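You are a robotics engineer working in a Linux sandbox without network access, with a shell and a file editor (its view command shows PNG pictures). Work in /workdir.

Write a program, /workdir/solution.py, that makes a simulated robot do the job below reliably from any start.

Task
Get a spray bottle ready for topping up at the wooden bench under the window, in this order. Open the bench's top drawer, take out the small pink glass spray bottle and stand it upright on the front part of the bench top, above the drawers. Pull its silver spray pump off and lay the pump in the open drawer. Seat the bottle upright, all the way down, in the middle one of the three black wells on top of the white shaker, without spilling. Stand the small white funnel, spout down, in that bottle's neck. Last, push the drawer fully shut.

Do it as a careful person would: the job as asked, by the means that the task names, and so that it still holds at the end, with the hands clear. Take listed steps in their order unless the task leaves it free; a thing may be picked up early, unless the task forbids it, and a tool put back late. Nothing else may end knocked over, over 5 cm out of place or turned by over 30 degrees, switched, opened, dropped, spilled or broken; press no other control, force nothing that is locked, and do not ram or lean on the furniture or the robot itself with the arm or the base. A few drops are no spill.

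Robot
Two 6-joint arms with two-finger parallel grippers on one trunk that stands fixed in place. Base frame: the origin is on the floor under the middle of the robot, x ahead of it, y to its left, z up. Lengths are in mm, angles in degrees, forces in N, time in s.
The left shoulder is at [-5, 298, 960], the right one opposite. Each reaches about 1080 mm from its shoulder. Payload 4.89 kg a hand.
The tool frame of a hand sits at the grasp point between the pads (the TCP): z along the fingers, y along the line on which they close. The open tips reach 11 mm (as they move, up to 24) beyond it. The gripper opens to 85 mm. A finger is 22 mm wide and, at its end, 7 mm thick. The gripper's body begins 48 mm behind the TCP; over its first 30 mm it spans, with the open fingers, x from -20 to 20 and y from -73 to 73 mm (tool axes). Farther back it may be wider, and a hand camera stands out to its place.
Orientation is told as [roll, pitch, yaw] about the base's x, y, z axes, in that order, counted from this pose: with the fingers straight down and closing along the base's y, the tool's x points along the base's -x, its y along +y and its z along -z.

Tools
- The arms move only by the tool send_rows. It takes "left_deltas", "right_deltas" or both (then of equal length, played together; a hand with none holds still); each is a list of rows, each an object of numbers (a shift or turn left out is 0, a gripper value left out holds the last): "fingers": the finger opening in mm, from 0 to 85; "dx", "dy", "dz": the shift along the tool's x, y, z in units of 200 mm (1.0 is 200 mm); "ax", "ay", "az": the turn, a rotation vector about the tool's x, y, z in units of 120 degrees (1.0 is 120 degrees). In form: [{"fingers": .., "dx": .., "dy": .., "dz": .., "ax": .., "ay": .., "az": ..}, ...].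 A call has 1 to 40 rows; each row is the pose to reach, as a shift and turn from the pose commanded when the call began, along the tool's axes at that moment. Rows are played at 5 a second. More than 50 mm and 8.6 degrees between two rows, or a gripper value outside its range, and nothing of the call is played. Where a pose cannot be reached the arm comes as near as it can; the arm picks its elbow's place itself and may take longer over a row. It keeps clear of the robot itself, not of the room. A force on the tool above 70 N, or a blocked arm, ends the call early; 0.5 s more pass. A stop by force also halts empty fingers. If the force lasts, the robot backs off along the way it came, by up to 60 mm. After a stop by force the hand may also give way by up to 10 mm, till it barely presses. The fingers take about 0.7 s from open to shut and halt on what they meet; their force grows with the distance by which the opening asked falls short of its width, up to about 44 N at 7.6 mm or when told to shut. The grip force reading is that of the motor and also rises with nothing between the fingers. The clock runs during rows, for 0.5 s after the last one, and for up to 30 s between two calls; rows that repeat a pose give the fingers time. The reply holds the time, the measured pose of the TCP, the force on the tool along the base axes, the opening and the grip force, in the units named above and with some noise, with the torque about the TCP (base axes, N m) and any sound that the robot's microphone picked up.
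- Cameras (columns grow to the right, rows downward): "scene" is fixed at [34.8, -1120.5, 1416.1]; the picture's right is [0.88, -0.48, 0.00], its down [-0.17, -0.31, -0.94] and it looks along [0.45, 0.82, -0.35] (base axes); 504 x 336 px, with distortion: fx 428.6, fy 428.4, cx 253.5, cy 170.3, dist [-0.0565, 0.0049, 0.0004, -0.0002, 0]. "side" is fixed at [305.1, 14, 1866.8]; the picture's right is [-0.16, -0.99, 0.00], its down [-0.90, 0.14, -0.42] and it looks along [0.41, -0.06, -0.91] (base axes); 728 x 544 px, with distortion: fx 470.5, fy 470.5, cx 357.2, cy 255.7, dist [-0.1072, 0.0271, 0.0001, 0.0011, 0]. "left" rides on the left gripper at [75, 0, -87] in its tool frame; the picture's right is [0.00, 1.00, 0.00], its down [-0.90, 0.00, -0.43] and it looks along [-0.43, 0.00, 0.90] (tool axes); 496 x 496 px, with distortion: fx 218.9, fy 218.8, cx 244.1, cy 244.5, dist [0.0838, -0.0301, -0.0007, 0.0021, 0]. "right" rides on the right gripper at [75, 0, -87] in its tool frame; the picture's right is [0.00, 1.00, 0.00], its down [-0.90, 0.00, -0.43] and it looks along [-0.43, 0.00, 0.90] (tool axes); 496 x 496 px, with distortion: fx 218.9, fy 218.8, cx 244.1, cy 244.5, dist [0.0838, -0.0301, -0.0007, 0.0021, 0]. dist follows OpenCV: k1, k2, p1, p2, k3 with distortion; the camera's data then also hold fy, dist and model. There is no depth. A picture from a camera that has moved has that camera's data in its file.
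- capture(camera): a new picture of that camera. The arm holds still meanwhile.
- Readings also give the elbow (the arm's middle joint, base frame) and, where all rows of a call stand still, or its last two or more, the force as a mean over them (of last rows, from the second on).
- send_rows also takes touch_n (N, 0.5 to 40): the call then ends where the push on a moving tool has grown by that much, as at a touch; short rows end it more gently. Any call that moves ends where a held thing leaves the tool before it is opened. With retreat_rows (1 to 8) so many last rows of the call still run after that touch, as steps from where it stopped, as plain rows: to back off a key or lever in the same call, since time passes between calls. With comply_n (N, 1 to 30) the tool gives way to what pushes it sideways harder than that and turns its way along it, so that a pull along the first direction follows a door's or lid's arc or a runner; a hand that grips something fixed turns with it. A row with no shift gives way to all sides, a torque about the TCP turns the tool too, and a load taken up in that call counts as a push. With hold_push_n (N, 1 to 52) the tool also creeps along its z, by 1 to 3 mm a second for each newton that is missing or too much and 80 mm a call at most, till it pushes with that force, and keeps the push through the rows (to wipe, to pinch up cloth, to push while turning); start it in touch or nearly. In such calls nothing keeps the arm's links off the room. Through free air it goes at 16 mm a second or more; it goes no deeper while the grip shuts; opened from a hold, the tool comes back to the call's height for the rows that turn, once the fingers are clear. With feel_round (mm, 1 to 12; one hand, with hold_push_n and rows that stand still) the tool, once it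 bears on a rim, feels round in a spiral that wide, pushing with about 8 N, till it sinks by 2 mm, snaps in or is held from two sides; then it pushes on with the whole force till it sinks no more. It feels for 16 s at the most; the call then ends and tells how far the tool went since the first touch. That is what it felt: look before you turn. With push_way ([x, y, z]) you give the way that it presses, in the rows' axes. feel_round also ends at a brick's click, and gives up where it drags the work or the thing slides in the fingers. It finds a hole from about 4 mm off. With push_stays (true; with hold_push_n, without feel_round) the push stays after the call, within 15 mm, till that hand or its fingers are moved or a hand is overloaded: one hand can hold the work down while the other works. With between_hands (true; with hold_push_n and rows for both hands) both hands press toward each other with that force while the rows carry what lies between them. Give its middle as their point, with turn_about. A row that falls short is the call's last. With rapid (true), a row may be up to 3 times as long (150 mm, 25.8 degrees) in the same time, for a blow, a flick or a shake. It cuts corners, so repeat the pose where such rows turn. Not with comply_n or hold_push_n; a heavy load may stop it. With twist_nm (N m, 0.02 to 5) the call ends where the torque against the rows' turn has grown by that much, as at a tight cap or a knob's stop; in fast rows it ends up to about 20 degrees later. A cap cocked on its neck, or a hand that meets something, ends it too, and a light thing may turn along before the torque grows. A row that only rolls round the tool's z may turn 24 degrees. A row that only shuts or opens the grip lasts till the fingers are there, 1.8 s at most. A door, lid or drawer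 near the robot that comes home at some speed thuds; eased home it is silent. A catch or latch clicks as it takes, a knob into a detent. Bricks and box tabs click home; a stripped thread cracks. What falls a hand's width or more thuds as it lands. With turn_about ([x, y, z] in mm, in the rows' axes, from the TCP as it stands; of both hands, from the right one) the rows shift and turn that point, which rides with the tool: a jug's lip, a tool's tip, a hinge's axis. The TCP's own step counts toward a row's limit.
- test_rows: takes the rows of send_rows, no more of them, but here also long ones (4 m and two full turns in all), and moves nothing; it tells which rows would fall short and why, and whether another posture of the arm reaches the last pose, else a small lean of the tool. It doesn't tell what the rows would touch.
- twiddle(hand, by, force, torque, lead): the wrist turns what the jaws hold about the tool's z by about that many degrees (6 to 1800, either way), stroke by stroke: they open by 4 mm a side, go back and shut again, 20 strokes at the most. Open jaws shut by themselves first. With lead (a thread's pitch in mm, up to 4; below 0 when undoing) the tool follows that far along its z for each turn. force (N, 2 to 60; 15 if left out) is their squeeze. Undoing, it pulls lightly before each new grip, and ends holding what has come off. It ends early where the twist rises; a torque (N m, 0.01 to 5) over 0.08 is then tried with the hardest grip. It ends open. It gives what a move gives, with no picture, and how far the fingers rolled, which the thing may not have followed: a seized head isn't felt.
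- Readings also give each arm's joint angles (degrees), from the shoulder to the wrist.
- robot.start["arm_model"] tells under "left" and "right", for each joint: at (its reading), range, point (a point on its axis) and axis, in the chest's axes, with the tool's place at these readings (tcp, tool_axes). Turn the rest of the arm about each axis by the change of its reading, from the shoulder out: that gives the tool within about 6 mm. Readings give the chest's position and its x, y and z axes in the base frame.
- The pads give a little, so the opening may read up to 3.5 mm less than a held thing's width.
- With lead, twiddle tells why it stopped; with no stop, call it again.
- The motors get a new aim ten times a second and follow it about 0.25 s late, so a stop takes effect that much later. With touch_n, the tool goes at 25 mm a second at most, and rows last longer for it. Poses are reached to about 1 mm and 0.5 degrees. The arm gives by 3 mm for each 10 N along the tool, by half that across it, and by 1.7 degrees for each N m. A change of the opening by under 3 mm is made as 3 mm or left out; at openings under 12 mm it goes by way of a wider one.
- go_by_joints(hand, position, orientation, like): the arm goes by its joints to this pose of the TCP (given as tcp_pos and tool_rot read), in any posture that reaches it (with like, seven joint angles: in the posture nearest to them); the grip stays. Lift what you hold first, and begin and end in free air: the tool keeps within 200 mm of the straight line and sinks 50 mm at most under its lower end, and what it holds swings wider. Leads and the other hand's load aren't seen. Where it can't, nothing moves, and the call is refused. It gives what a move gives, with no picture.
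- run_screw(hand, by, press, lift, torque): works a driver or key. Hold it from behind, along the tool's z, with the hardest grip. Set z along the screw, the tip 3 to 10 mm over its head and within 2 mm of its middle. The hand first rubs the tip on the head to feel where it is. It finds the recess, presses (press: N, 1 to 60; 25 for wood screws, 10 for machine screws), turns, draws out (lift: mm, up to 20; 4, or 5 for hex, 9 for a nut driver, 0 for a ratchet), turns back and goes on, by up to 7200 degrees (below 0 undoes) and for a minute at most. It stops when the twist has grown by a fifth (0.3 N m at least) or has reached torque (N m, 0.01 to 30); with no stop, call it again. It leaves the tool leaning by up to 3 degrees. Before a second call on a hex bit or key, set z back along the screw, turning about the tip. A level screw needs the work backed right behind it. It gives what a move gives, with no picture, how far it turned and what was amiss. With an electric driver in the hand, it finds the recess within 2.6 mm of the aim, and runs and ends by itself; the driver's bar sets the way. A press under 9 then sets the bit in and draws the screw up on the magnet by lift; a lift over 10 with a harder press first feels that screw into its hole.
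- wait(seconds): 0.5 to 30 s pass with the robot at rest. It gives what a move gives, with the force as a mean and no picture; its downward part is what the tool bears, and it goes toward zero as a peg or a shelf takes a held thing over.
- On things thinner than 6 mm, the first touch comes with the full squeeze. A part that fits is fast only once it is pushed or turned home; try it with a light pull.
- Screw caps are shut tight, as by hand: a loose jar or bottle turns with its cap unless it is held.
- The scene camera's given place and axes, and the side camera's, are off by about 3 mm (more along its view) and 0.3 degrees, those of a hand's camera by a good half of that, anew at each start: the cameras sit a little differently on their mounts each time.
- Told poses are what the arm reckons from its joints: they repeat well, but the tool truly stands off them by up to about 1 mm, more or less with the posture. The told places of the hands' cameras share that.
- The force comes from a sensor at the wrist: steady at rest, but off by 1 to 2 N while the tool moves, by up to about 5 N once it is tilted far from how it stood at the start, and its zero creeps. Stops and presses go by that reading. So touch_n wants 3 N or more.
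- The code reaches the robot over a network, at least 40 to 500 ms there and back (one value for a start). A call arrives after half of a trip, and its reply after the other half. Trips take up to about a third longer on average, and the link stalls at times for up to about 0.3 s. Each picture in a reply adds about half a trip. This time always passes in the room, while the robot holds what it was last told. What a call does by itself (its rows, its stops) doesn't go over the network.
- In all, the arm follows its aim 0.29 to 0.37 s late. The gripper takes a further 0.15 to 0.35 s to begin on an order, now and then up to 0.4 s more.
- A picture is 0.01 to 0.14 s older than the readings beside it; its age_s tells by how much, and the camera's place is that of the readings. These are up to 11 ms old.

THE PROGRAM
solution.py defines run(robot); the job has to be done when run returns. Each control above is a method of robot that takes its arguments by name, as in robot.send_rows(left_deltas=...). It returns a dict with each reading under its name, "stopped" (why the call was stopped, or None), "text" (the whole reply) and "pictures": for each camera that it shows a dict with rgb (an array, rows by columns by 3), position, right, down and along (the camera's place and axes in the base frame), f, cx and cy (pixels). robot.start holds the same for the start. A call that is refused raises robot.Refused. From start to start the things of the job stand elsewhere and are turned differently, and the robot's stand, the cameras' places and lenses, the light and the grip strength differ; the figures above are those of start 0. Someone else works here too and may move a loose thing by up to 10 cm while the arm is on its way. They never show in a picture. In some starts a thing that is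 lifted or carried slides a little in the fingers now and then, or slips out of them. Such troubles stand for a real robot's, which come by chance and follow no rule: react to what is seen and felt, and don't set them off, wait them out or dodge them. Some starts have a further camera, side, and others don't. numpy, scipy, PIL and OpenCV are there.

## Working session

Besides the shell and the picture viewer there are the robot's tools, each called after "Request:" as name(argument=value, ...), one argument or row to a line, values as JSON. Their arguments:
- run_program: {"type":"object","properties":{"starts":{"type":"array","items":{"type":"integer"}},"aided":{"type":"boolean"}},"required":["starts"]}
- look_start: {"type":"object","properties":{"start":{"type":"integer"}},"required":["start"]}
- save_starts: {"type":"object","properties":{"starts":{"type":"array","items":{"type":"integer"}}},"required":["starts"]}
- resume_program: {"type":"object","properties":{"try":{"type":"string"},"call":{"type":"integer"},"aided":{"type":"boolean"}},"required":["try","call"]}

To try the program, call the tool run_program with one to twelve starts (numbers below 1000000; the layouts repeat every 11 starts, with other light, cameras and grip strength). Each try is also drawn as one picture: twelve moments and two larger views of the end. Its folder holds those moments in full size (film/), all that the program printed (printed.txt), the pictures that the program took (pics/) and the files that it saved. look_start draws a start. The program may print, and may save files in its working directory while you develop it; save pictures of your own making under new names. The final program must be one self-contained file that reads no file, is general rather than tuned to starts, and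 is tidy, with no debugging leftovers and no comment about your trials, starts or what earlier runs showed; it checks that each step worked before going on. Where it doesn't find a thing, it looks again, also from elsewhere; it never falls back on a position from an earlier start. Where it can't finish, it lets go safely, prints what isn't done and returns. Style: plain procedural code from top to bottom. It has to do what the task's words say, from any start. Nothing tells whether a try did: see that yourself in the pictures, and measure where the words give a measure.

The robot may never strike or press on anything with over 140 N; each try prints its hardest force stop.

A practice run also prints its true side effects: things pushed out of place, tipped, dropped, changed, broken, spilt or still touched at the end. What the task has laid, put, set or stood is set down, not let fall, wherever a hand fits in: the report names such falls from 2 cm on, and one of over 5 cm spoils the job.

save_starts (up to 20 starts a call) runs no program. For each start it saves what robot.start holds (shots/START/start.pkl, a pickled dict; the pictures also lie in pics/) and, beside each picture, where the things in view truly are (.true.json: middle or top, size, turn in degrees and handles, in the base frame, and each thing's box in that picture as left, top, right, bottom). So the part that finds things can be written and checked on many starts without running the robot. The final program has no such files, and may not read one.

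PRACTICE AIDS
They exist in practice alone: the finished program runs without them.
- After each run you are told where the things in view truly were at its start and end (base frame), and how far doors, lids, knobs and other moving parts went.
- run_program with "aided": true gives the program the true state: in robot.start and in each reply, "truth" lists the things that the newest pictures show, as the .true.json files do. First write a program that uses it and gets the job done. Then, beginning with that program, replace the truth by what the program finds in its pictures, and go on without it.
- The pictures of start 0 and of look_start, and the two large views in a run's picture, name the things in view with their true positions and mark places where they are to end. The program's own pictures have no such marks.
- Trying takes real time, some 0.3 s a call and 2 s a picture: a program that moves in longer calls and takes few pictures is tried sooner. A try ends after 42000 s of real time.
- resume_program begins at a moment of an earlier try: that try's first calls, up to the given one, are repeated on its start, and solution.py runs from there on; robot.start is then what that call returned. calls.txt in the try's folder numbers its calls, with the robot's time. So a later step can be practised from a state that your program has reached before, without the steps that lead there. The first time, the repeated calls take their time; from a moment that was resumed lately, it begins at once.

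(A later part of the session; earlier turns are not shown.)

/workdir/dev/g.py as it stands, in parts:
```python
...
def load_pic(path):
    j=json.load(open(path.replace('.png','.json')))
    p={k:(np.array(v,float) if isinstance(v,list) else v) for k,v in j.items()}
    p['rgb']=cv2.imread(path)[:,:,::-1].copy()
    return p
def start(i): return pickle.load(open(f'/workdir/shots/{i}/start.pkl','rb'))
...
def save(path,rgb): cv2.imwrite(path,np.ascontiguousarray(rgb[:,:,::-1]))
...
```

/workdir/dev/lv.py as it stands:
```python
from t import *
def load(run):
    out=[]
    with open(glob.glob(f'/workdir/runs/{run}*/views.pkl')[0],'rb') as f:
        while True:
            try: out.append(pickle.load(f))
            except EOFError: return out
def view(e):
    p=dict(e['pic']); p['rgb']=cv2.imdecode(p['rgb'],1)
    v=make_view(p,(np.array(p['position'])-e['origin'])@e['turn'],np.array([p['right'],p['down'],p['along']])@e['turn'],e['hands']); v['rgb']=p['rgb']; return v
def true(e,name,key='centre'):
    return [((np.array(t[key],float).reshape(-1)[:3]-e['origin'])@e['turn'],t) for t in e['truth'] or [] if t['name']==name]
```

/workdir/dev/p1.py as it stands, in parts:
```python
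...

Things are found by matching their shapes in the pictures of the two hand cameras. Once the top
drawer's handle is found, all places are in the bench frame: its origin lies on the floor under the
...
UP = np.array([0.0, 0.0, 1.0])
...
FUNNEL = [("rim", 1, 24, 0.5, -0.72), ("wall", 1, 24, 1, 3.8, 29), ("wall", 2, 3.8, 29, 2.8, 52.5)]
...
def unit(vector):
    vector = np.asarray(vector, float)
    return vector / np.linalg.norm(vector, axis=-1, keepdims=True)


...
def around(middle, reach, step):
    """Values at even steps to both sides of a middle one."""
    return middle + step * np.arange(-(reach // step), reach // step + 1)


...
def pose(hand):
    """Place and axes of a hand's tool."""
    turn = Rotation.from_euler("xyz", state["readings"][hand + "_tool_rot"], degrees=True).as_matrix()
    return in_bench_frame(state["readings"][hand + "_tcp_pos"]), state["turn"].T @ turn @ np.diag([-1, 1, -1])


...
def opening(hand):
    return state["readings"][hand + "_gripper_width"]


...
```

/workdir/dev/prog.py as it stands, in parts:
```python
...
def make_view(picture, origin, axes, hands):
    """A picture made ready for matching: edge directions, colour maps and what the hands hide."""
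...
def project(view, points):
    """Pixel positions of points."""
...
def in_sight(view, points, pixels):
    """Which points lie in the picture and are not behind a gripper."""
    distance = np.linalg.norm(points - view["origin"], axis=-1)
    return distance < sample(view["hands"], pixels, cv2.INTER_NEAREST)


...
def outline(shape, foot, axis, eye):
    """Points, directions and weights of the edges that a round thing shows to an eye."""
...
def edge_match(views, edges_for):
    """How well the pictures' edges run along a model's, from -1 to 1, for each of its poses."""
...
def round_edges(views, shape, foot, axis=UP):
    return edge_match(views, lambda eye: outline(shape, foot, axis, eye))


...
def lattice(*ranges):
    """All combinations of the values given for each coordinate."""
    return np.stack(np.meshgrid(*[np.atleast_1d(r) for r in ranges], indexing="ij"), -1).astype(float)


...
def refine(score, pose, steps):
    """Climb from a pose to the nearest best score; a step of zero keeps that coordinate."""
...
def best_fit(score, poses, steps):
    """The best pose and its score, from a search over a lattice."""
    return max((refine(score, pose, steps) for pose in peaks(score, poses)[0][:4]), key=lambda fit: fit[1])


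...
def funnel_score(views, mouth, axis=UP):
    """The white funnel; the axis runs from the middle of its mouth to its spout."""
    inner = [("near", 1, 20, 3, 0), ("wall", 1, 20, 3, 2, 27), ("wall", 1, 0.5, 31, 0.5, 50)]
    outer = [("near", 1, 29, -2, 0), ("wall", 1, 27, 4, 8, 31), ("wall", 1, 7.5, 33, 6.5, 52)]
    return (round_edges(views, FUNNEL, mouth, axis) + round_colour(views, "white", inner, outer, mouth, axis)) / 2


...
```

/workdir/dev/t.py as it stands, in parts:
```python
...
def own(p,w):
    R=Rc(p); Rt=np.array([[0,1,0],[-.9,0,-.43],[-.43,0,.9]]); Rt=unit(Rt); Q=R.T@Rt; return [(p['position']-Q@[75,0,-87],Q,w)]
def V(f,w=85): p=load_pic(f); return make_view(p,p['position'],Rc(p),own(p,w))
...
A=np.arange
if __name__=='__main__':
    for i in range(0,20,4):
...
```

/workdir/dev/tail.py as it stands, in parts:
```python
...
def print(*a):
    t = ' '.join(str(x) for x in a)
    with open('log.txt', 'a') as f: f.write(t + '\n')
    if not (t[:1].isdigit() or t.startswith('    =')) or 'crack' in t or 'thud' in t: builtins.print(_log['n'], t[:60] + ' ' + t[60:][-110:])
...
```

View /workdir/dev/m.png

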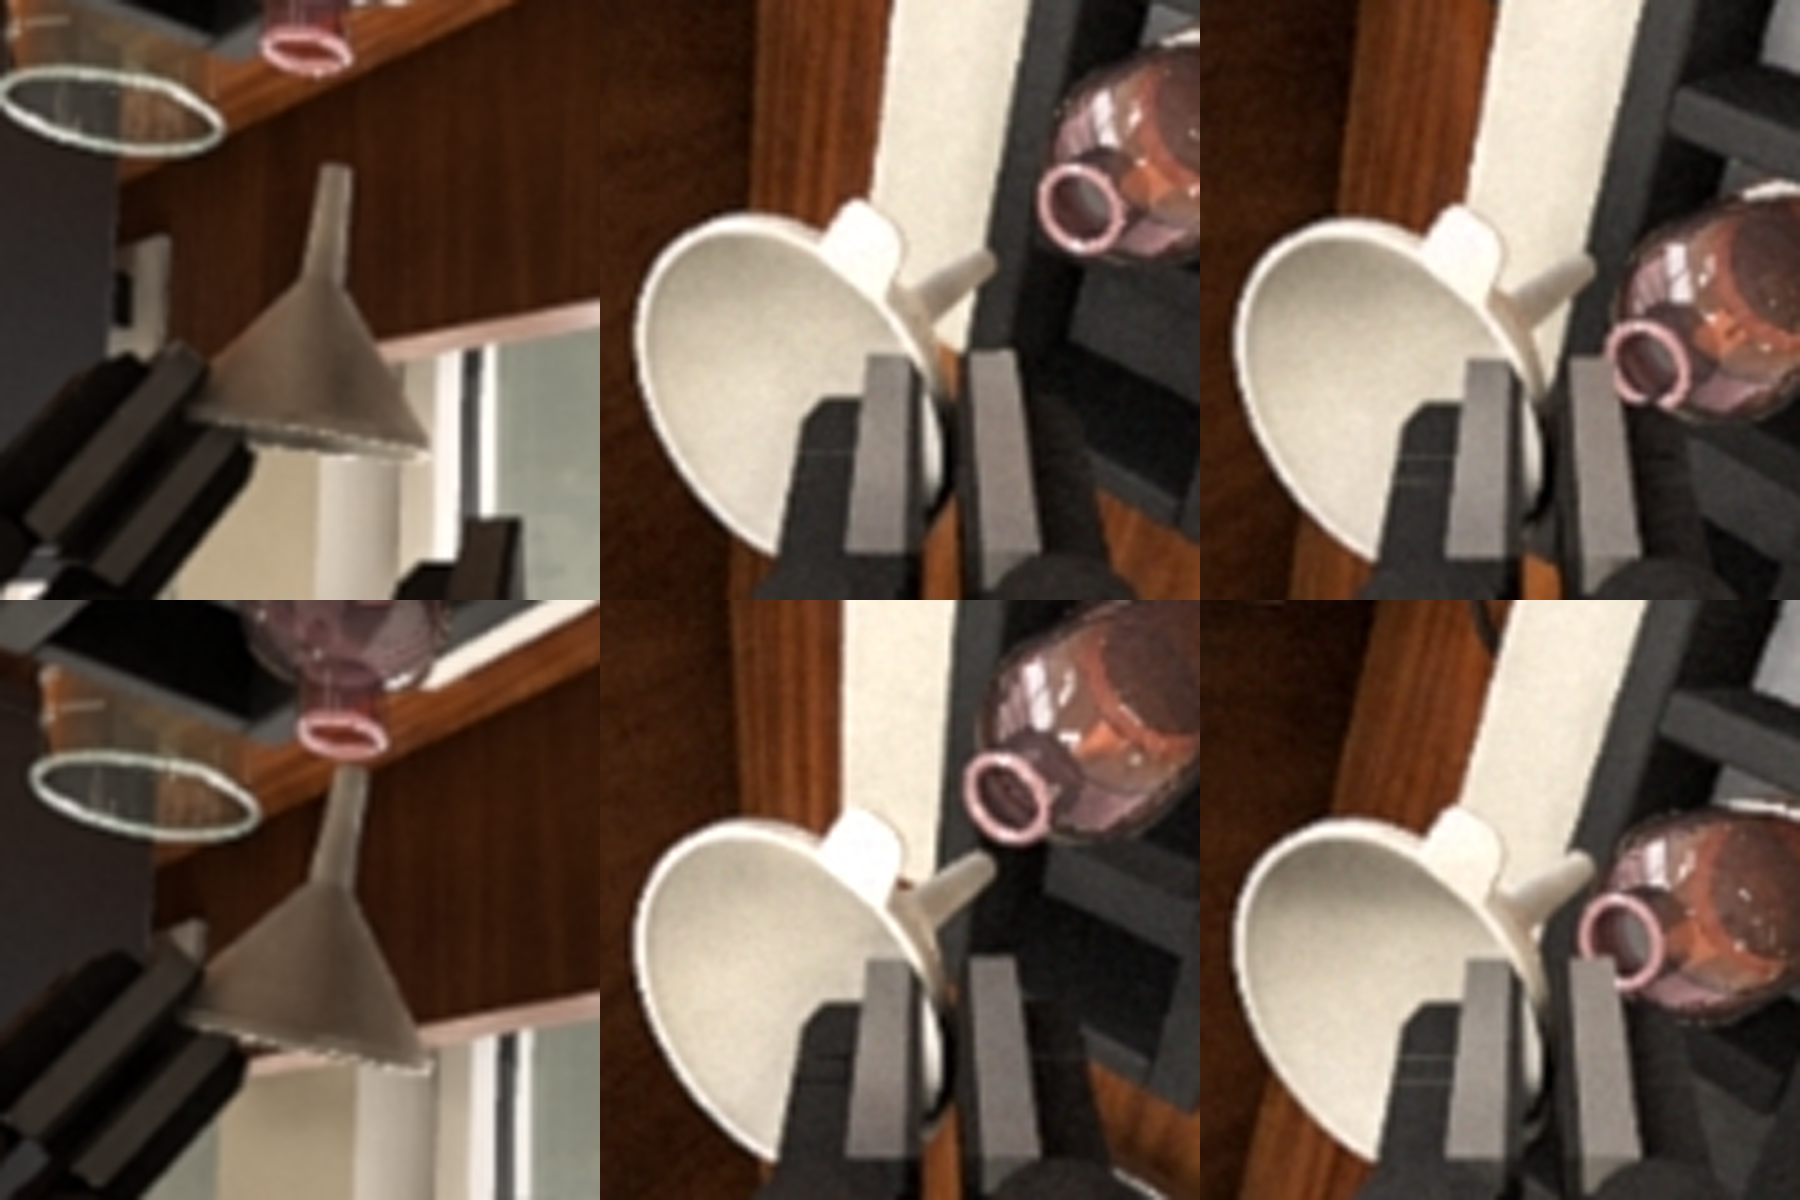

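```bash
cd /workdir/dev && cat > f2.py <<'EOF'
from lv import *
import sys
from scipy.optimize import differential_evolution
E={e['n']:e for e in load(sys.argv[1])}
ns=[int(a) for a in sys.argv[2:]]
def draw(v,pt,ax,col,im,x0,y0,s):
    P,W,w=outline(FUNNEL,pt[None],ax[None],v['origin']); px=project(v,P); vis=in_sight(v,P,px)
    for p,ww,vv in zip(px[0],w[0],vis[0]):
        if ww>0: cv2.circle(im,(int((p[0]-x0+.5)*s),int((p[1]-y0+.5)*s)),3 if vv else 1,col,-1)
ims=[]
for n in ns:
    vs=[view(E[n]),view(E[n+1])]; c,t=true(E[n],'funnel')[0]
    def posed(q): return q[:,:3], unit(np.c_[q[:,3:5],-np.ones(len(q))])
    m=c+26*UP
    b=[(m[0]-10,m[0]+10),(m[1]-10,m[1]+10),(m[2]-6,m[2]+6),(-.3,.3),(-.3,.3)]
    res=[]
    for nm,sc in (('edges',lambda q:round_edges(vs,FUNNEL,*posed(q))),('full',lambda q:funnel_score(vs,*posed(q)))):
        r=differential_evolution(lambda q:-sc(q.T),b,vectorized=True,updating='deferred',popsize=40,maxiter=80,polish=False,seed=1,tol=1e-4)
        pt,ax=[a[0] for a in posed(r.x[None])]; res.append((pt,ax))
        print(n,nm,pt,ax,'score %.2f'%-r.fun,'per view',[(round(float(round_edges([v],FUNNEL,pt[None],ax[None])[0]),2),round(float(funnel_score([v],pt[None],ax[None])[0]),2)) for v in vs],'true c',c,t['tilt'],t['yaw'])
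    for v in vs:
        p=project(v,c[None])[0]; x0,y0=int(p[0])-60,int(p[1])-60
        im=cv2.resize(v['rgb'][y0:y0+120,x0:x0+120],None,fx=5,fy=5,interpolation=cv2.INTER_CUBIC)
        draw(v,*res[0],(0,255,0),im,x0,y0,5); draw(v,*res[1],(255,0,0),im,x0,y0,5)
        ims.append(im)
k=2 if len(ims)<5 else 3; ims+=[ims[0]*0]*(-len(ims)%k)
save('m.png',np.vstack([np.hstack(ims[i:i+k]) for i in range(0,len(ims),k)]))
EOF
python f2.py 019_start3 144 150
```

```text
144 edges [ 290.97   94.58 1132.21] [ 0.07  0.03 -1.  ] score 0.62 per view [(0.66, 0.44), (0.59, 0.33)] true c [ 292.28   90.59 1106.  ] 174 -107.0
144 full [ 292.57   91.43 1131.47] [ 0.11  0.01 -0.99] score 0.44 per view [(0.62, 0.43), (0.43, 0.45)] true c [ 292.28   90.59 1106.  ] 174 -107.0
150 edges [ 284.68   91.88 1118.6 ] [ 0.05  0.16 -0.99] score 0.63 per view [(0.65, 0.47), (0.6, 0.4)] true c [ 284.28   90.58 1092.  ] 169 -108.0
150 full [ 282.49   87.75 1120.1 ] [ 0.11  0.24 -0.96] score 0.49 per view [(0.49, 0.5), (0.52, 0.49)] true c [ 284.28   90.58 1092.  ] 169 -108.0
```

View /workdir/dev/m.png

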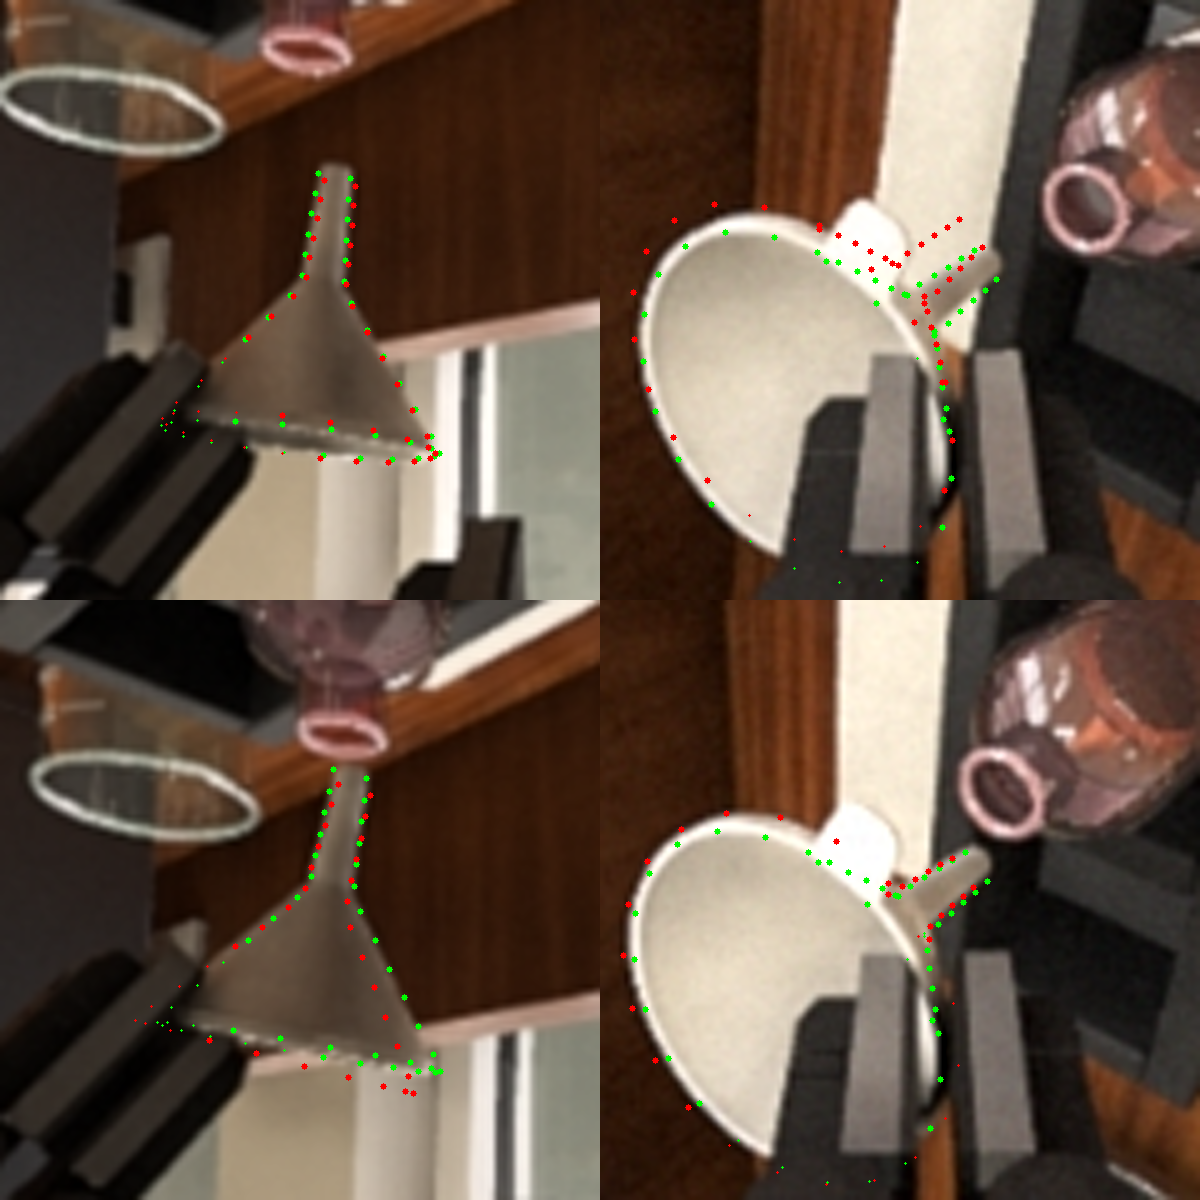

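```bash
cd /workdir/dev && for s in 1 4 6; do echo == $s; grep "place_funnel" ../runs/019_start$s/log.txt | sed -E 's/<place_funnel//; s/ t[0-9]+\.[0-9]//; s/ \([0-9.]+s\)//; s/ +/ /g; s/stopped in row [0-9]+ \([a-z]+ hand\): the force on the tool changed.*/TOUCH/' | grep -v "take_funnel\|park\|find_funnel\|aligned\|hand_over\|watch_well\|= held\|PIC right" | cut -c1-170; done; grep -A12 -B14 "left the tool" ../runs/019_start2/log.txt | sed -E 's/ t[0-9]+\.[0-9]//; s/ \([0-9.]+s\)//; s/ +/ /g' | cut -c1-190
```

```text
== 1
139 place_funnel r [ 85.4 141.1 1085.6] F[-2.3 0.9 -1.7] w5.2/20.2
140 place_funnel r [ 130.5 90.9 1147.5] F[-1. -0.5 -0.1] w5.2/19.9
143 place_funnel r [ 256. 85.6 1143.9] F[-1. -0.8 -0.4] w5.2/19.5 other F[ 2.6 0.7 -2.5] w19.6/0.1
144 place_funnel PIC left flacon [ 286.6 92.5 1021. ] y178.0 t0 | funnel [ 293.5 89.5 1105. ] y-19.0 t179
 = closest place_funnel [ 286.8 89.1 1132.1] axis [-0.04, 0.15, -0.988] score 0.47
146 place_funnel r [ 255.7 88.7 1129.8] F[-0.4 -1.8 0.5] w5.2/19.4 other F[ 2.3 0.6 -2.6] w19.6/0.1
147 place_funnel PIC left flacon [ 286.6 92.5 1021. ] y178.0 t0 | funnel [ 294.5 86.5 1092. ] y-18.0 t171
 = closest place_funnel [ 289.8 89.3 1117.2] axis [0.051, -0.154, -0.987] score 0.48
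149 place_funnel r [ 252.8 87.4 1130.6] F[-0.6 -0.8 0. ] w5.2/19.5 other F[ 2.5 0.6 -2.5] w19.6/0.0
150 place_funnel PIC left flacon [ 286.6 92.5 1021. ] y178.0 t0 | funnel [ 289.6 91.5 1091. ] y-19.0 t179
 = closest place_funnel [ 283.8 90.9 1119.8] axis [-0.041, 0.181, -0.983] score 0.49
152 place_funnel r [ 255.5 89.5 1126.2] F[-0.4 -1.3 0.3] w5.2/19.4 other F[ 2. 0.4 -3. ] w19.6/0.1
153 place_funnel PIC left flacon [ 286.6 92.5 1021. ] y178.0 t0 | funnel [ 294.5 86.5 1088. ] y-18.0 t170
 = closest place_funnel [ 289.3 89.5 1113.4] axis [0.045, -0.189, -0.981] score 0.52
155 place_funnel r [ 253.4 87.8 1131.1] F[ 0. 0. -0.7] w5.2/19.8 other F[ 2.4 0.6 -3.2] w19.6/0.0
156 place_funnel PIC left flacon [ 286.6 92.5 1021. ] y178.0 t0 | funnel [ 290.6 92.5 1092. ] y-19.0 t178
 = closest place_funnel [ 286.3 90.7 1117.6] axis [0.001, 0.026, -1.0] score 0.50
158 place_funnel r [ 254. 86.6 1126.4] F[-0.5 -0.1 -0.4] w5.2/19.4 other F[ 2.8 0.1 -3.4] w19.6/0.0
159 lower r [ 253.7 86.4 1099.4] F[-0.3 -1.3 2.8] w5.2/19.7 other F[ 2.5 0.6 -3.3] w19.6/0.1
160 place_funnel PIC left flacon [ 287.6 92.5 1021. ] y179.0 t0 | funnel [ 291.6 91.5 1062. ] y-19.0 t175
162 grip r [ 253.4 86.4 1098.3] F[-0.3 -1. 0.5] w16.0/0.0 other F[ 2.9 0.9 -3.4] w19.6/0.2
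163 back_off r [ 228.6 81.5 1135.3] F[-0.9 -1.4 -0.5] w16.0/0.1 other F[ 2.9 0.2 -3. ] w19.6/0.1
164 place_funnel PIC left flacon [ 288.6 92.5 1021. ] y179.0 t0 | funnel [ 291.6 91.5 1062. ] y-20.0 t176
 = closest place_funnel [ 286.1 91.1 1090.8] axis [0.151, -0.049, -0.987] score 0.49
166 place_funnel l [ 203.4 231.1 1197.5] F[ 3.1 -0.1 -3.5] w19.6/0.0 other F[-0.8 -1.9 -1. ] w16.0/0.1
== 4
139 place_funnel r [ 85.4 141.2 1083.9] F[0.4 0.8 2. ] w5.6/38.7
140 place_funnel r [ 130.2 85.9 1148.2] F[2.2 0.3 0.1] w5.2/38.2
143 place_funnel r [ 260.6 80.5 1143. ] F[1.9 0.7 0.8] w5.2/38.2 other F[-2.8 -0.7 -0.2] w20.4/0.0
144 place_funnel PIC left flacon [ 288.1 86.2 1021. ] y167.0 t0 | funnel [ 294.1 91.2 1106. ] y107.0 t174
 = closest place_funnel [ 293.6 85.7 1131.2] axis [0.034, 0.149, -0.988] score 0.48
146 place_funnel r [ 257.3 82.8 1132. ] F[1.5 0.7 0. ] w5.2/37.6 other F[-2.5 -0.8 -0.2] w20.4/0.0
147 place_funnel PIC left flacon [ 288.1 86.2 1021. ] y167.0 t0 | funnel [ 290.1 87.2 1092. ] y108.0 t172
 = closest place_funnel [ 289.5 88.8 1120. ] axis [0.024, -0.065, -0.998] score 0.54
149 place_funnel r [ 257.1 82.9 1125.7] F[1.4 0.7 0.3] w5.2/38.9 other F[-2.5 -0.7 -0.2] w20.4/0.0
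150 lower r [ 256.8 82.8 1122.2] F[2.2 0.6 0.5] w5.2/38.2 other F[-2.5 -0.9 -0.4] w20.4/0.0 >> ["TOUCH
151 lower r [ 256.9 83. 1101.2] F[ 1.7 0.4 -0.4] w5.2/38.1 other F[-2.2 -1.1 -0.4] w20.4/0.1 >> ["TOUCH
152 place_funnel PIC left flacon [ 285.1 91.2 1021. ] y169.0 t0 | funnel [ 293.1 88.2 1067. ] y107.0 t162
154 grip r [ 256.7 82.9 1101.5] F[ 1.8 0.4 -0.2] w16.0/0.0 other F[-2.1 -1.2 -0.3] w20.4/0.0
155 back_off r [ 232.2 83.8 1139.1] F[2. 0.7 0.2] w16.0/0.1 other F[-2.2 -1.1 -0.2] w20.4/0.0
156 place_funnel PIC left flacon [ 285.1 91.2 1021. ] y169.0 t0 | funnel [470.1 122. 917. ] y17.0 t113
 = closest place_funnel [ 293.4 86.5 1089.9] axis [-0.085, 0.007, -0.996] score 0.06
158 place_funnel l [ 206.5 225.8 1197.3] F[-2.3 -1. 0.1] w20.4/0.2 other F[2.1 0.2 0.5] w16.0/0.0
== 6
139 place_funnel r [ 85.5 139.5 1084.7] F[-2. 0.1 1.3] w5.2/40.2
140 place_funnel r [ 129.8 84.1 1148.1] F[ 0.4 0. -0.1] w5.2/40.0
143 place_funnel r [ 260.2 79.3 1141.7] F[ 1.8 0. -0.2] w5.2/39.8 other F[0.5 1. 0.6] w20.0/0.1
144 place_funnel PIC left flacon [ 289.3 85.7 1021. ] y179.0 t0 | funnel [ 296.3 87.7 1104. ] y56.0 t176
 = closest place_funnel [ 292.1 80.7 1132.1] axis [0.002, 0.204, -0.979] score 0.54
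146 place_funnel r [ 258.1 84.3 1129.5] F[2.1 0.7 0.7] w5.2/40.3 other F[0.4 1. 0.1] w20.0/0.0
147 place_funnel PIC left flacon [ 289.3 85.7 1021. ] y179.0 t0 | funnel [ 294.3 84.7 1091. ] y56.0 t168
 = closest place_funnel [ 292. 83.2 1116.5] axis [0.049, -0.216, -0.975] score 0.51
149 place_funnel r [ 257.3 82.2 1130.7] F[ 1.1 -0.2 0.5] w5.2/39.6 other F[0.7 1.5 0.2] w20.0/0.2
150 place_funnel PIC left flacon [ 289.3 85.7 1021. ] y179.0 t0 | funnel [ 291.3 91.7 1092. ] y56.0 t178
 = closest place_funnel [ 288.4 84.4 1119.4] axis [-0.059, 0.223, -0.973] score 0.50
152 place_funnel r [ 258. 84.6 1126.2] F[1.8 0.2 0.7] w5.2/40.2 other F[0.6 1.1 0.1] w20.0/0.1
153 place_funnel PIC left flacon [ 289.3 85.7 1021. ] y179.0 t0 | funnel [ 294.3 84.7 1088. ] y55.0 t167
 = closest place_funnel [ 292.8 84.3 1114. ] axis [0.051, -0.224, -0.973] score 0.49
155 place_funnel r [ 256.3 80.9 1129.6] F[0.9 0.7 0.7] w5.2/39.8 other F[0.7 1.4 0.4] w20.0/0.0
156 place_funnel PIC left flacon [ 289.3 85.7 1021. ] y179.0 t0 | funnel [ 291.3 90.7 1091. ] y56.0 t178
 = closest place_funnel [ 287.8 82.8 1118.9] axis [-0.051, 0.215, -0.975] score 0.50
TROUBLE place_funnel the spout does not come over the neck
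83 find_well<seat_bottle PIC right flacon [ 53.5 61.6 937. ] y-179.0 t0 | well [289.7 88.8 984. ] | funnel [ 82.2 292.4 926. ] y52.0 t0
 = refine find_well<seat_bottle [ 284.2 87. 1020. -0.9] score 0.68
84 find_well<seat_bottle r [ 89.7 87.4 1150.6] F[ 1. -0.1 0.1] w85.2/0.0
85 hover<bottle_at_front<seat_bottle r [ 34.7 59.4 1032.1] F[ 0.1 -0.3 -0.4] w70.4/0.0
86 hover<bottle_at_front<seat_bottle PIC right flacon [ 53.5 61.6 937. ] y-179.0 t0 | funnel [ 82.2 292.4 926. ] y52.0 t0
 = best_fit standing<hover<bottle_at_front [ 49.6 60.6 900. ] score 0.45
87 take_from_side<seat_bottle r [ -44.2 44.4 1040.2] F[ 1.3 -0.6 0.3] w70.4/0.1
88 take_from_side<seat_bottle r [-12.7 49.2 984.1] F[ 0.8 -1.1 0.4] w70.4/0.1
89 take_from_side<seat_bottle PIC right flacon [ 53.5 61.6 937. ] y-179.0 t0 | funnel [ 82.2 292.4 926. ] y52.0 t0
 = best_fit standing<take_from_side<seat_bottle [ 58.9 62.2 900. ] score 0.36
90 take_from_side<seat_bottle r [ 40.2 59.3 958. ] F[ 0.9 -0.7 0. ] w70.4/0.0
91 grip<take_from_side<seat_bottle r [ 40.1 59.3 958. ] F[ 1. -0.9 0.2] w39.2/21.2
92 watch_well<seat_bottle l [ 199.7 226.4 1198.5] F[-1. 0.2 0.7] w19.6/0.1 other F[ 0.9 -0.9 0.1] w39.2/20.8
93 watch_well<seat_bottle l [ 259.6 185.5 1166.5] F[-1.4 0.3 1.1] w19.6/0.1 other F[ 0.8 -0.2 0.1] w39.2/20.9
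94 seat_bottle r [ 40.8 59.4 982.3] F[ 0.9 -1.2 -0.3] w28.8/0.0 other F[-1.4 0.2 1.2] w19.6/0.1 >> ['stopped in row 6 (right hand): the held thing left the tool; the commanded pose is now th
TROUBLE seat_bottle the right hand was stopped: stopped in row 6 (right hand): the held thing left the tool; the commanded pose is now the measured one
95 PIC left flacon [ 53.5 61.6 937. ] y175.0 t0 | funnel [ 82.2 292.4 926. ] y52.0 t0
96 PIC right flacon [ 53.5 61.6 937. ] y175.0 t0 | funnel [ 82.2 292.4 926. ] y52.0 t0
97 PIC scene flacon [ 53.5 61.6 937. ] y175.0 t0 | funnel [ 82.2 292.4 926. ] y52.0 t0
```

```bash
cd /workdir/dev && cat > c1.py <<'EOF'
from t import *
ims=[]
K=np.array([[219*4,0,248*4],[0,219*4,-4*(290-248)],[0,0,1.]])
for i,h in [(0,'left'),(0,'right'),(2,'right'),(3,'right'),(5,'left'),(7,'right')]:
    p=load_pic(f'../shots/{i}/pics/000_{h}.png')
    L=np.array([[p['f'],0,p['cx']],[0,p['fy'],p['cy']],[0,0,1]])
    K=np.array([[219*2,0,248*2],[0,219*2,30],[0,0,1.]])
    m=cv2.initUndistortRectifyMap(L,np.array(p['dist']),None,K,(992,480),cv2.CV_32FC1)
    im=cv2.remap(p['rgb'],*m,cv2.INTER_CUBIC); im=(255*(im/255)**.6).astype(np.uint8)
    ims.append(im); print(i,h,p['f'],p['cx'],p['cy'])
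save('m.png',np.vstack([np.hstack(ims[i:i+2]) for i in range(0,6,2)]))
EOF
python c1.py
```

```text
0 left 218.9 244.1 244.5
0 right 218.9 244.1 244.5
2 right 218.9 244.1 244.5
3 right 218.9 244.1 244.5
5 left 218.9 244.1 244.5
7 right 218.9 244.1 244.5
```

View /workdir/dev/m.png

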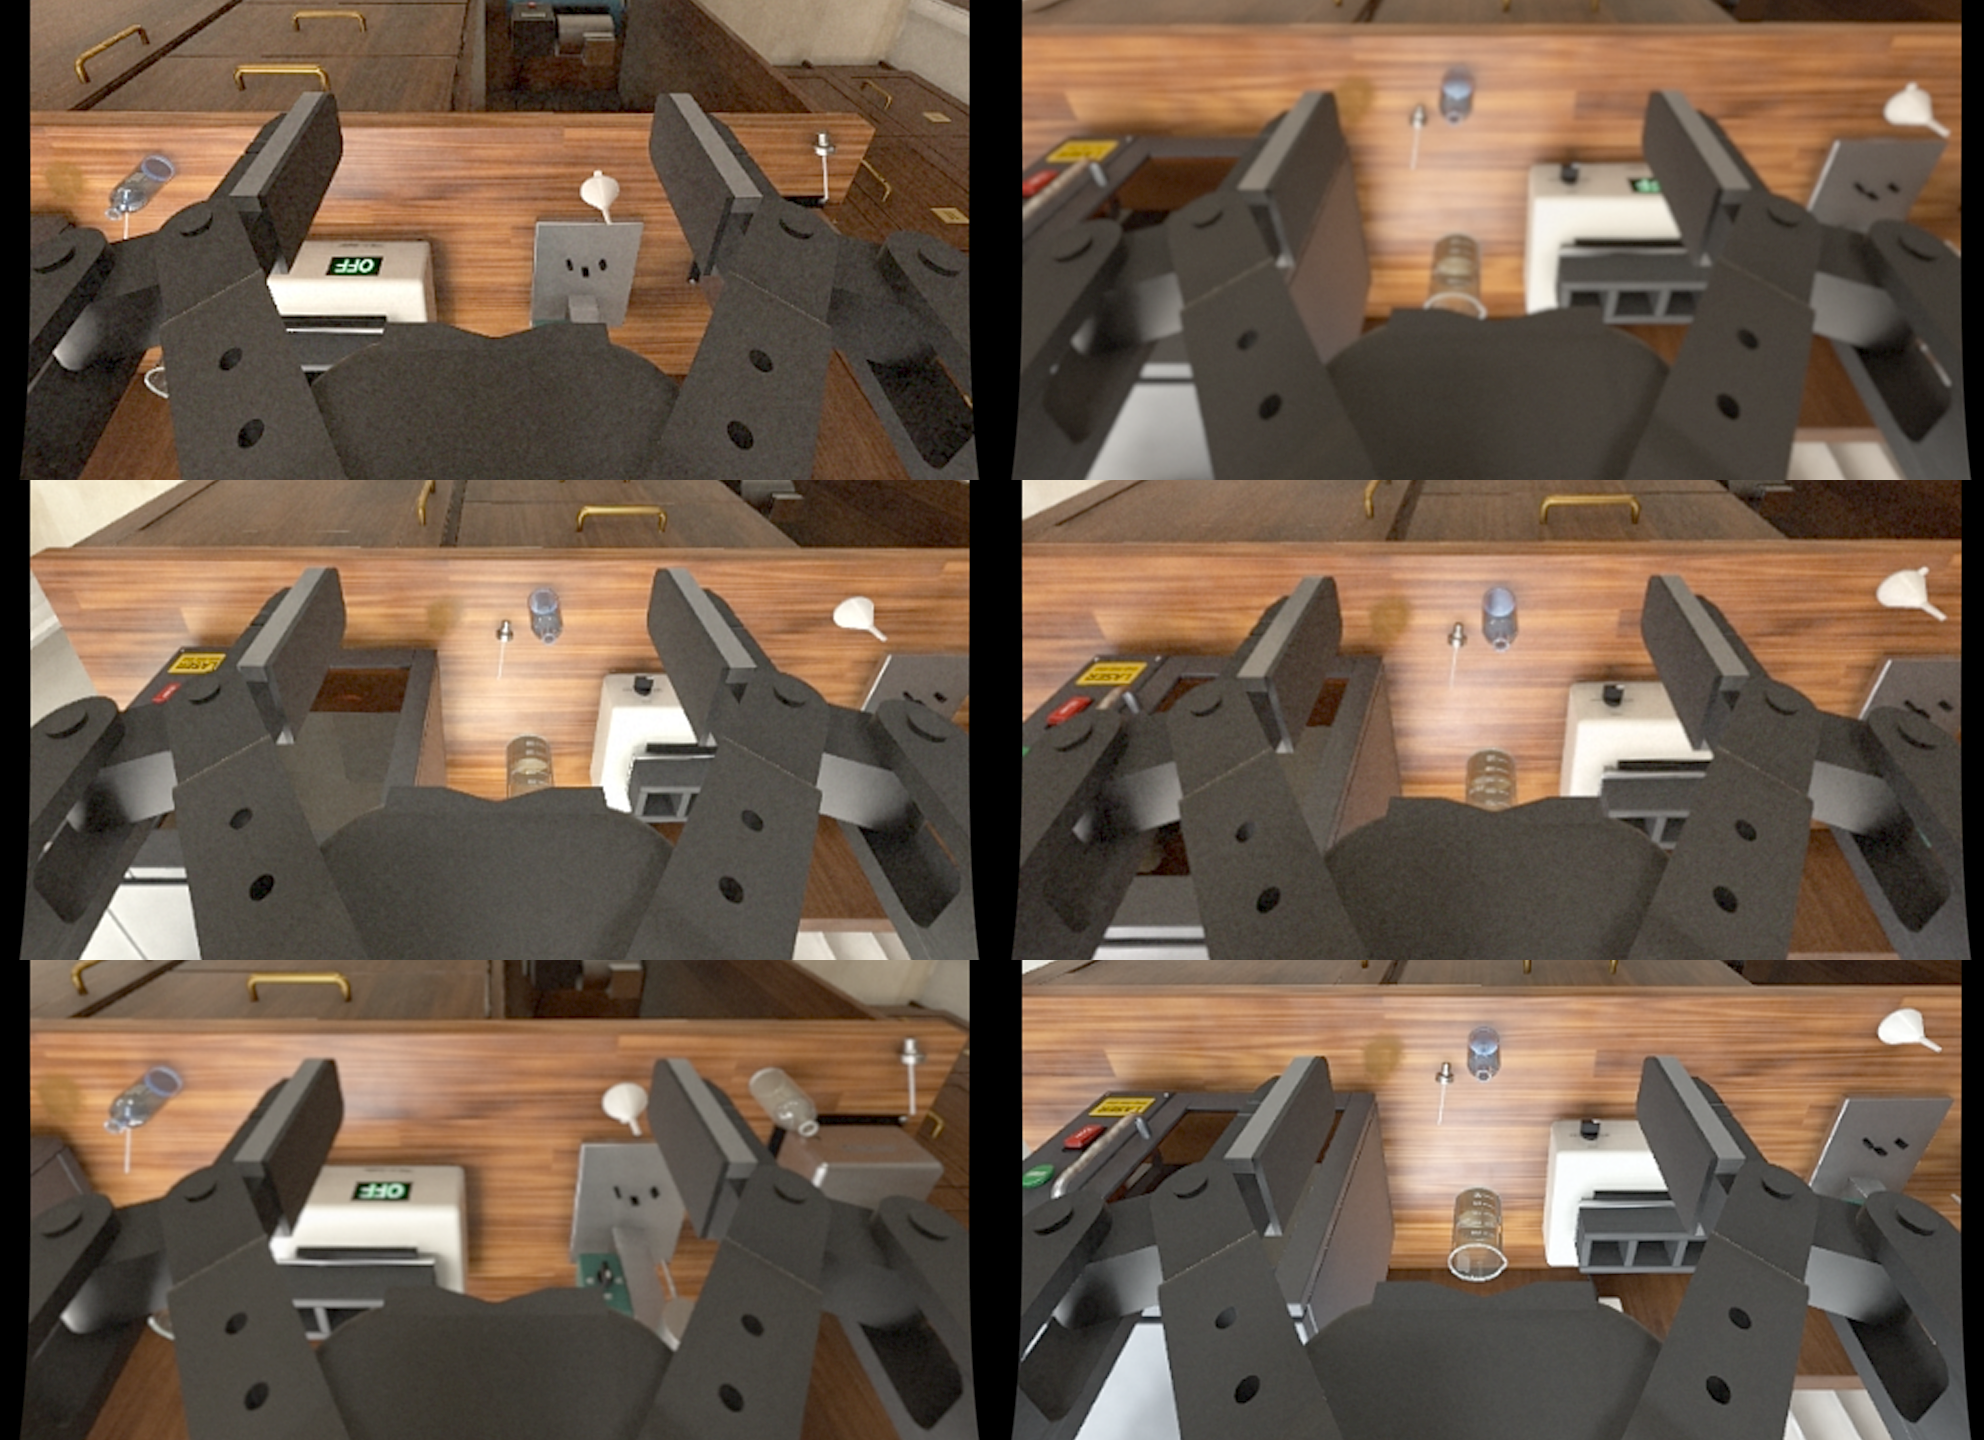

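```bash
cd /workdir/dev && cat > c2.py <<'EOF'
from t import *
import pickle
V0=[]
for i in range(20):
    S=pickle.load(open(f'../shots/{i}/start.pkl','rb'))
    for h in ('left','right'):
        p=S['pictures'][h]
        turn=Rotation.from_euler('xyz',S[h+'_tool_rot'],degrees=True).as_matrix()@np.diag([-1,1,-1]); tcp=np.array(S[h+'_tcp_pos'])
        v=make_view(p,(np.array(p['position'])-tcp)@turn,np.array([p['right'],p['down'],p['along']])@turn,[]); v['rgb']=p['rgb']; v['w']=S[h+'_gripper_width']; V0.append(v)
print(V0[0]['origin'],V0[0]['axes'],V0[1]['origin'],[v['w'] for v in V0[:8]])
def model(g):
    x,yi,yo,zt,zb=g; P=[];W=[]
    for s in (-1,1):
        for z in np.linspace(zb+3,zt-3,10): P+=[(x,s*yi,z),(x,s*yo,z)]; W+=[(0,0,1)]*2
        for y in np.linspace(yi+1.5,yo-1.5,5): P+=[(x,s*y,zt),(x,s*y,zb)]; W+=[(0,1,0)]*2
    return np.array(P,float),np.array(W,float)
def fit(v,g):
    P,W=model(g)
    return best_fit(lambda s:edge_match([v],lambda eye:(P-s[:,None],W,1)),lattice(around(0,7,1),around(0,6,1),around(0,9,1)),(.5,.5,.5))
if __name__=='__main__':
    g=np.array([11,42.5,49,11,-26.])
    for it in range(3):
        F=[fit(v,g) for v in V0]; S=np.array([f[0] for f in F]); print(g,S.mean(0),S.std(0),np.mean([f[1] for f in F]))
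        def sc(G):
            out=[]
            for gg in G:
                P,W=model(gg); out.append(np.mean([edge_match([v],lambda eye:((P-s)[None],W,1))[0] for v,s in zip(V0,S)]))
            return np.array(out)
        g=refine(sc,g,(0,0,.6,0,1))[0]
    for f in F[:12]: print(f)
    ims=[]
    for v,s in list(zip(V0,S))[:6]:
        P,W=model(g); px=project(v,P-s); im=cv2.resize((255*(v['rgb'][260:360,120:370]/255)**.6).astype(np.uint8),None,fx=4,fy=4,interpolation=cv2.INTER_CUBIC)
        for q in px: cv2.circle(im,(int((q[0]-120+.5)*4),int((q[1]-260+.5)*4)),2,(0,255,0),-1)
        ims.append(im)
    save('m.png',np.vstack([np.hstack(ims[i:i+2]) for i in range(0,6,2)]))
EOF
python c2.py
```

```text
[ 74.7    0.15 -88.3 ] [[ 0.    1.    0.  ]
 [-0.9   0.   -0.43]
 [-0.43 -0.    0.9 ]] [ 76.05   0.7  -86.33] [85.2, 85.2, 85.2, 85.2, 85.2, 85.2, 85.1, 85.1]
[ 11.   42.5  49.   11.  -26. ] [-1.06  0.11  1.32] [1.74 1.02 2.05] 0.66950494
[ 11.    42.5   48.55  11.   -25.75] [-1.35  0.14  1.83] [1.73 1.03 2.04] 0.70316833
[ 11.    42.5   48.32  11.   -25.5 ] [-1.52  0.14  2.24] [1.74 1.01 2.06] 0.71990347
(array([-2.5 , -0.25,  4.62]), np.float32(0.6762711))
(array([-2.94, -1.94,  0.12]), np.float32(0.7062379))
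(array([-1.  ,  0.5 ,  3.56]), np.float32(0.69683176))
(array([-0.31,  1.12,  0.5 ]), np.float32(0.7305413))
(array([-2.88, -0.31,  2.81]), np.float32(0.73165876))
(array([-4.19,  0.69,  0.88]), np.float32(0.7709968))
(array([-0.38, -0.12,  0.25]), np.float32(0.7692704))
(array([ 0.31, -1.31,  0.56]), np.float32(0.7282833))
(array([-3.5 , -0.5 ,  3.31]), np.float32(0.7173838))
(array([0.81, 0.25, 0.06]), np.float32(0.7478245))
(array([-1.12,  0.38,  3.75]), np.float32(0.6954722))
(array([-0.62,  1.31,  2.  ]), np.float32(0.74237335))
```

View /workdir/dev/m.png

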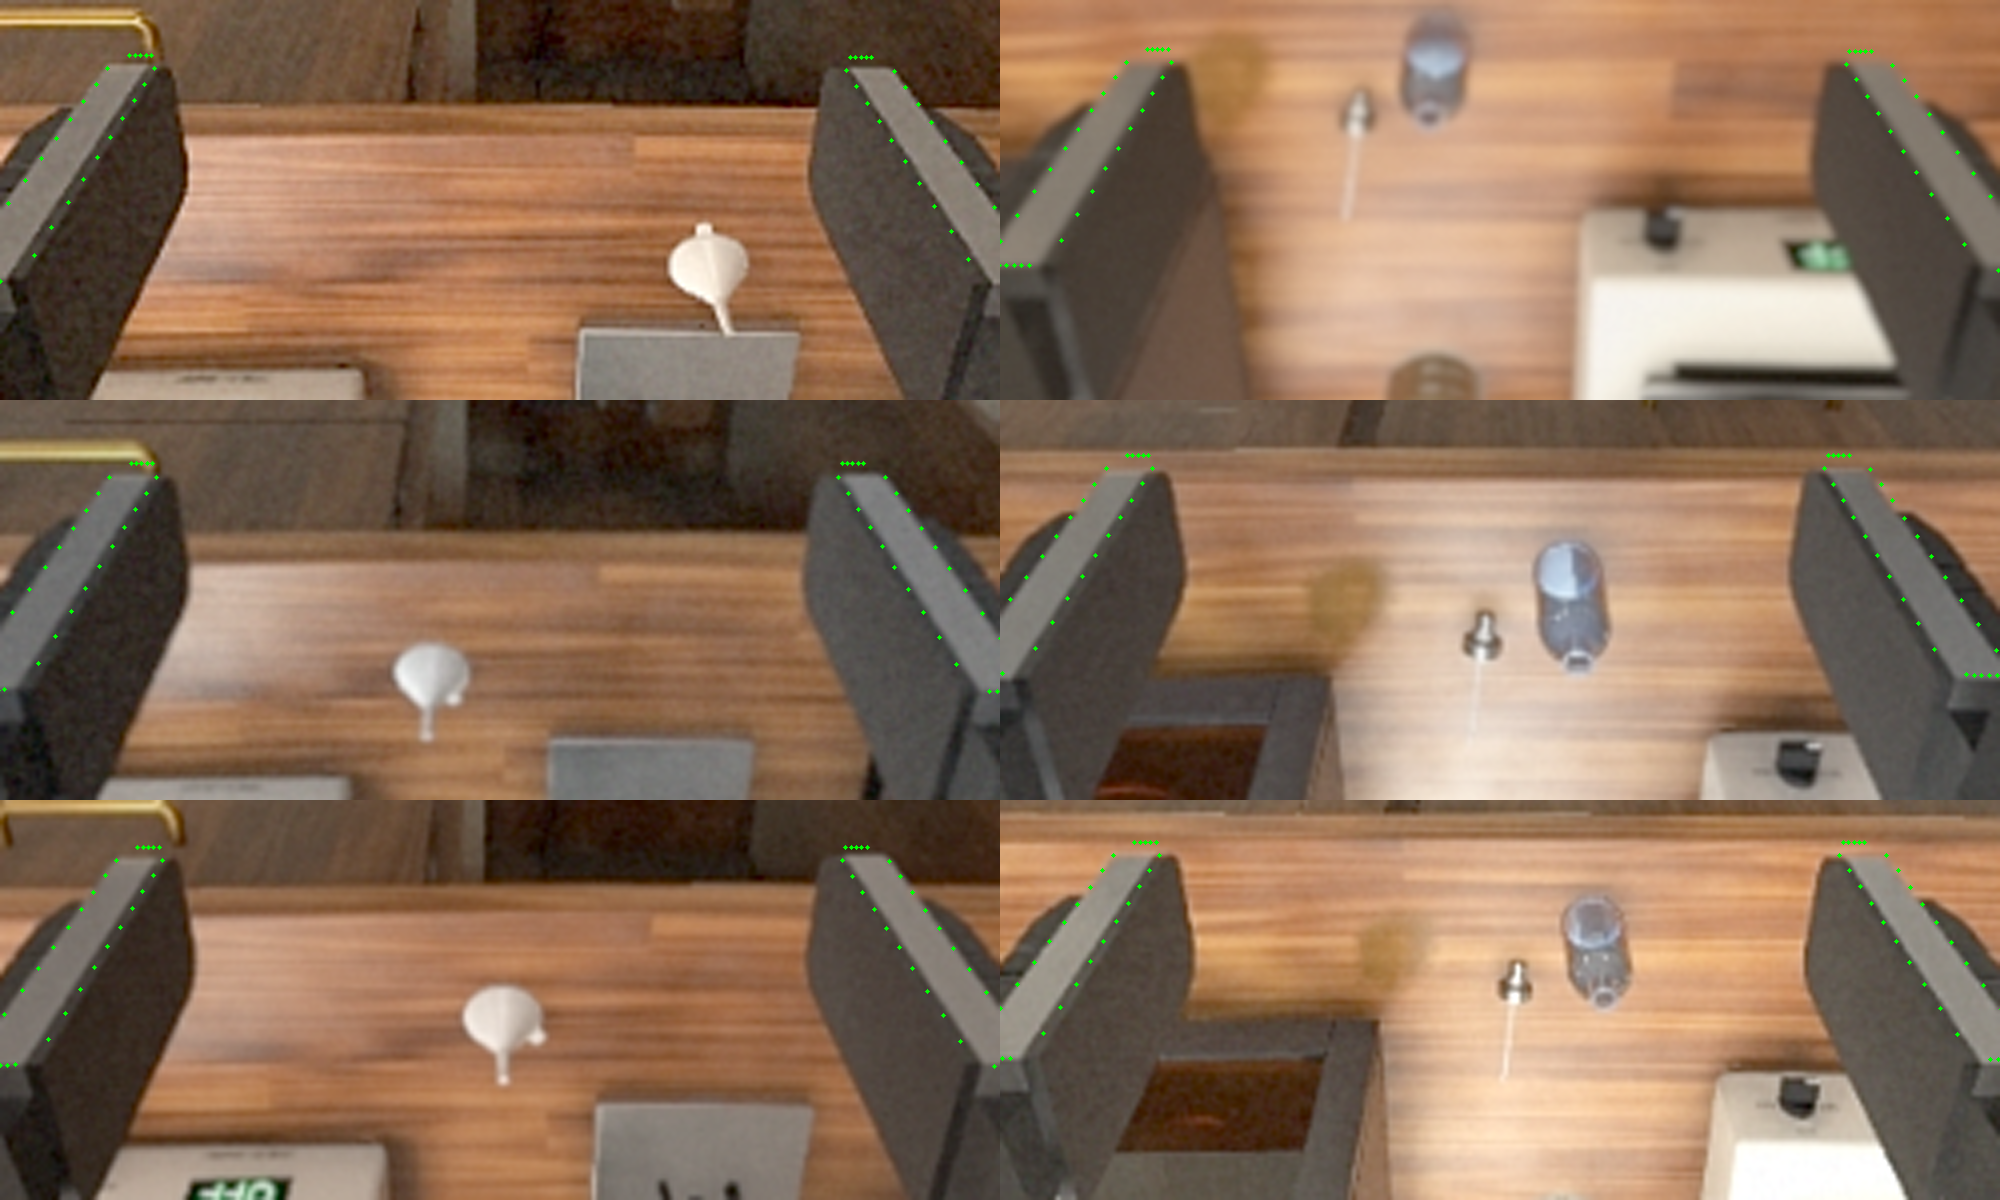

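```bash
cd /workdir/dev && cat > c3.py <<'EOF'
from c2 import *
g=np.array([11,43.5,49.5,9,-26.])
for it in range(4):
    F=[fit(v,g) for v in V0]; S=np.array([f[0] for f in F]); T=np.array([v['origin'] for v in V0])
    print(g,'shift',S.mean(0),S.std(0),'told',T.mean(0),T.std(0),'true',(T+S).mean(0),(T+S).std(0),np.mean([f[1] for f in F]))
    S=S-S.mean(0)
    def sc(G):
        out=[]
        for gg in G:
            P,W=model(gg); out.append(np.mean([edge_match([v],lambda eye:((P-s)[None],W,1))[0] for v,s in zip(V0,S)]))
        return np.array(out)
    g=refine(sc,g,(0,.5,.5,1,1))[0]
# mean picture in plane x=11
ys,zs=np.arange(-80,80,.1),np.arange(20,-70,-.1)
G=np.stack(np.broadcast_arrays(11.,ys[None],zs[:,None]),-1)
acc=0
for v,s in zip(V0,S): acc=acc+cv2.remap(np.log(v['rgb'].astype(np.float32)+10),project(v,G-s),None,cv2.INTER_CUBIC)
im=(255*((np.exp(acc/len(V0))-10).clip(0)/255)**.5).astype(np.uint8)
for q in model(g)[0]: cv2.circle(im,(int((q[1]+80)*10),int((20-q[2])*10)),2,(0,255,0),-1)
save('m.png',im)
EOF
python c3.py
```

```text
[ 74.7    0.15 -88.3 ] [[ 0.    1.    0.  ]
 [-0.9   0.   -0.43]
 [-0.43 -0.    0.9 ]] [ 76.05   0.7  -86.33] [85.2, 85.2, 85.2, 85.2, 85.2, 85.2, 85.1, 85.1]
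[ 11.   43.5  49.5   9.  -26. ] shift [-0.19  0.17  0.17] [1.77 1.04 2.12] told [ 75.11   0.01 -87.36] [0.57 0.38 0.68] true [ 74.92   0.18 -87.18] [1.59 0.91 2.  ] 0.77251303
[ 11.    44.25  49.19   8.25 -26.  ] shift [-0.03  0.21 -0.03] [1.77 1.04 2.12] told [ 75.11   0.01 -87.36] [0.57 0.38 0.68] true [ 75.08   0.22 -87.39] [1.59 0.92 1.99] 0.7988483
[ 11.    44.25  49.19   8.38 -25.88] shift [-0.03  0.21  0.1 ] [1.77 1.04 2.11] told [ 75.11   0.01 -87.36] [0.57 0.38 0.68] true [ 75.08   0.22 -87.26] [1.59 0.92 1.98] 0.7988569
[ 11.    44.25  49.25   8.25 -26.  ] shift [ 0.02  0.21 -0.07] [1.78 1.04 2.12] told [ 75.11   0.01 -87.36] [0.57 0.38 0.68] true [ 75.12   0.22 -87.43] [1.61 0.91 2.  ] 0.7988211
```

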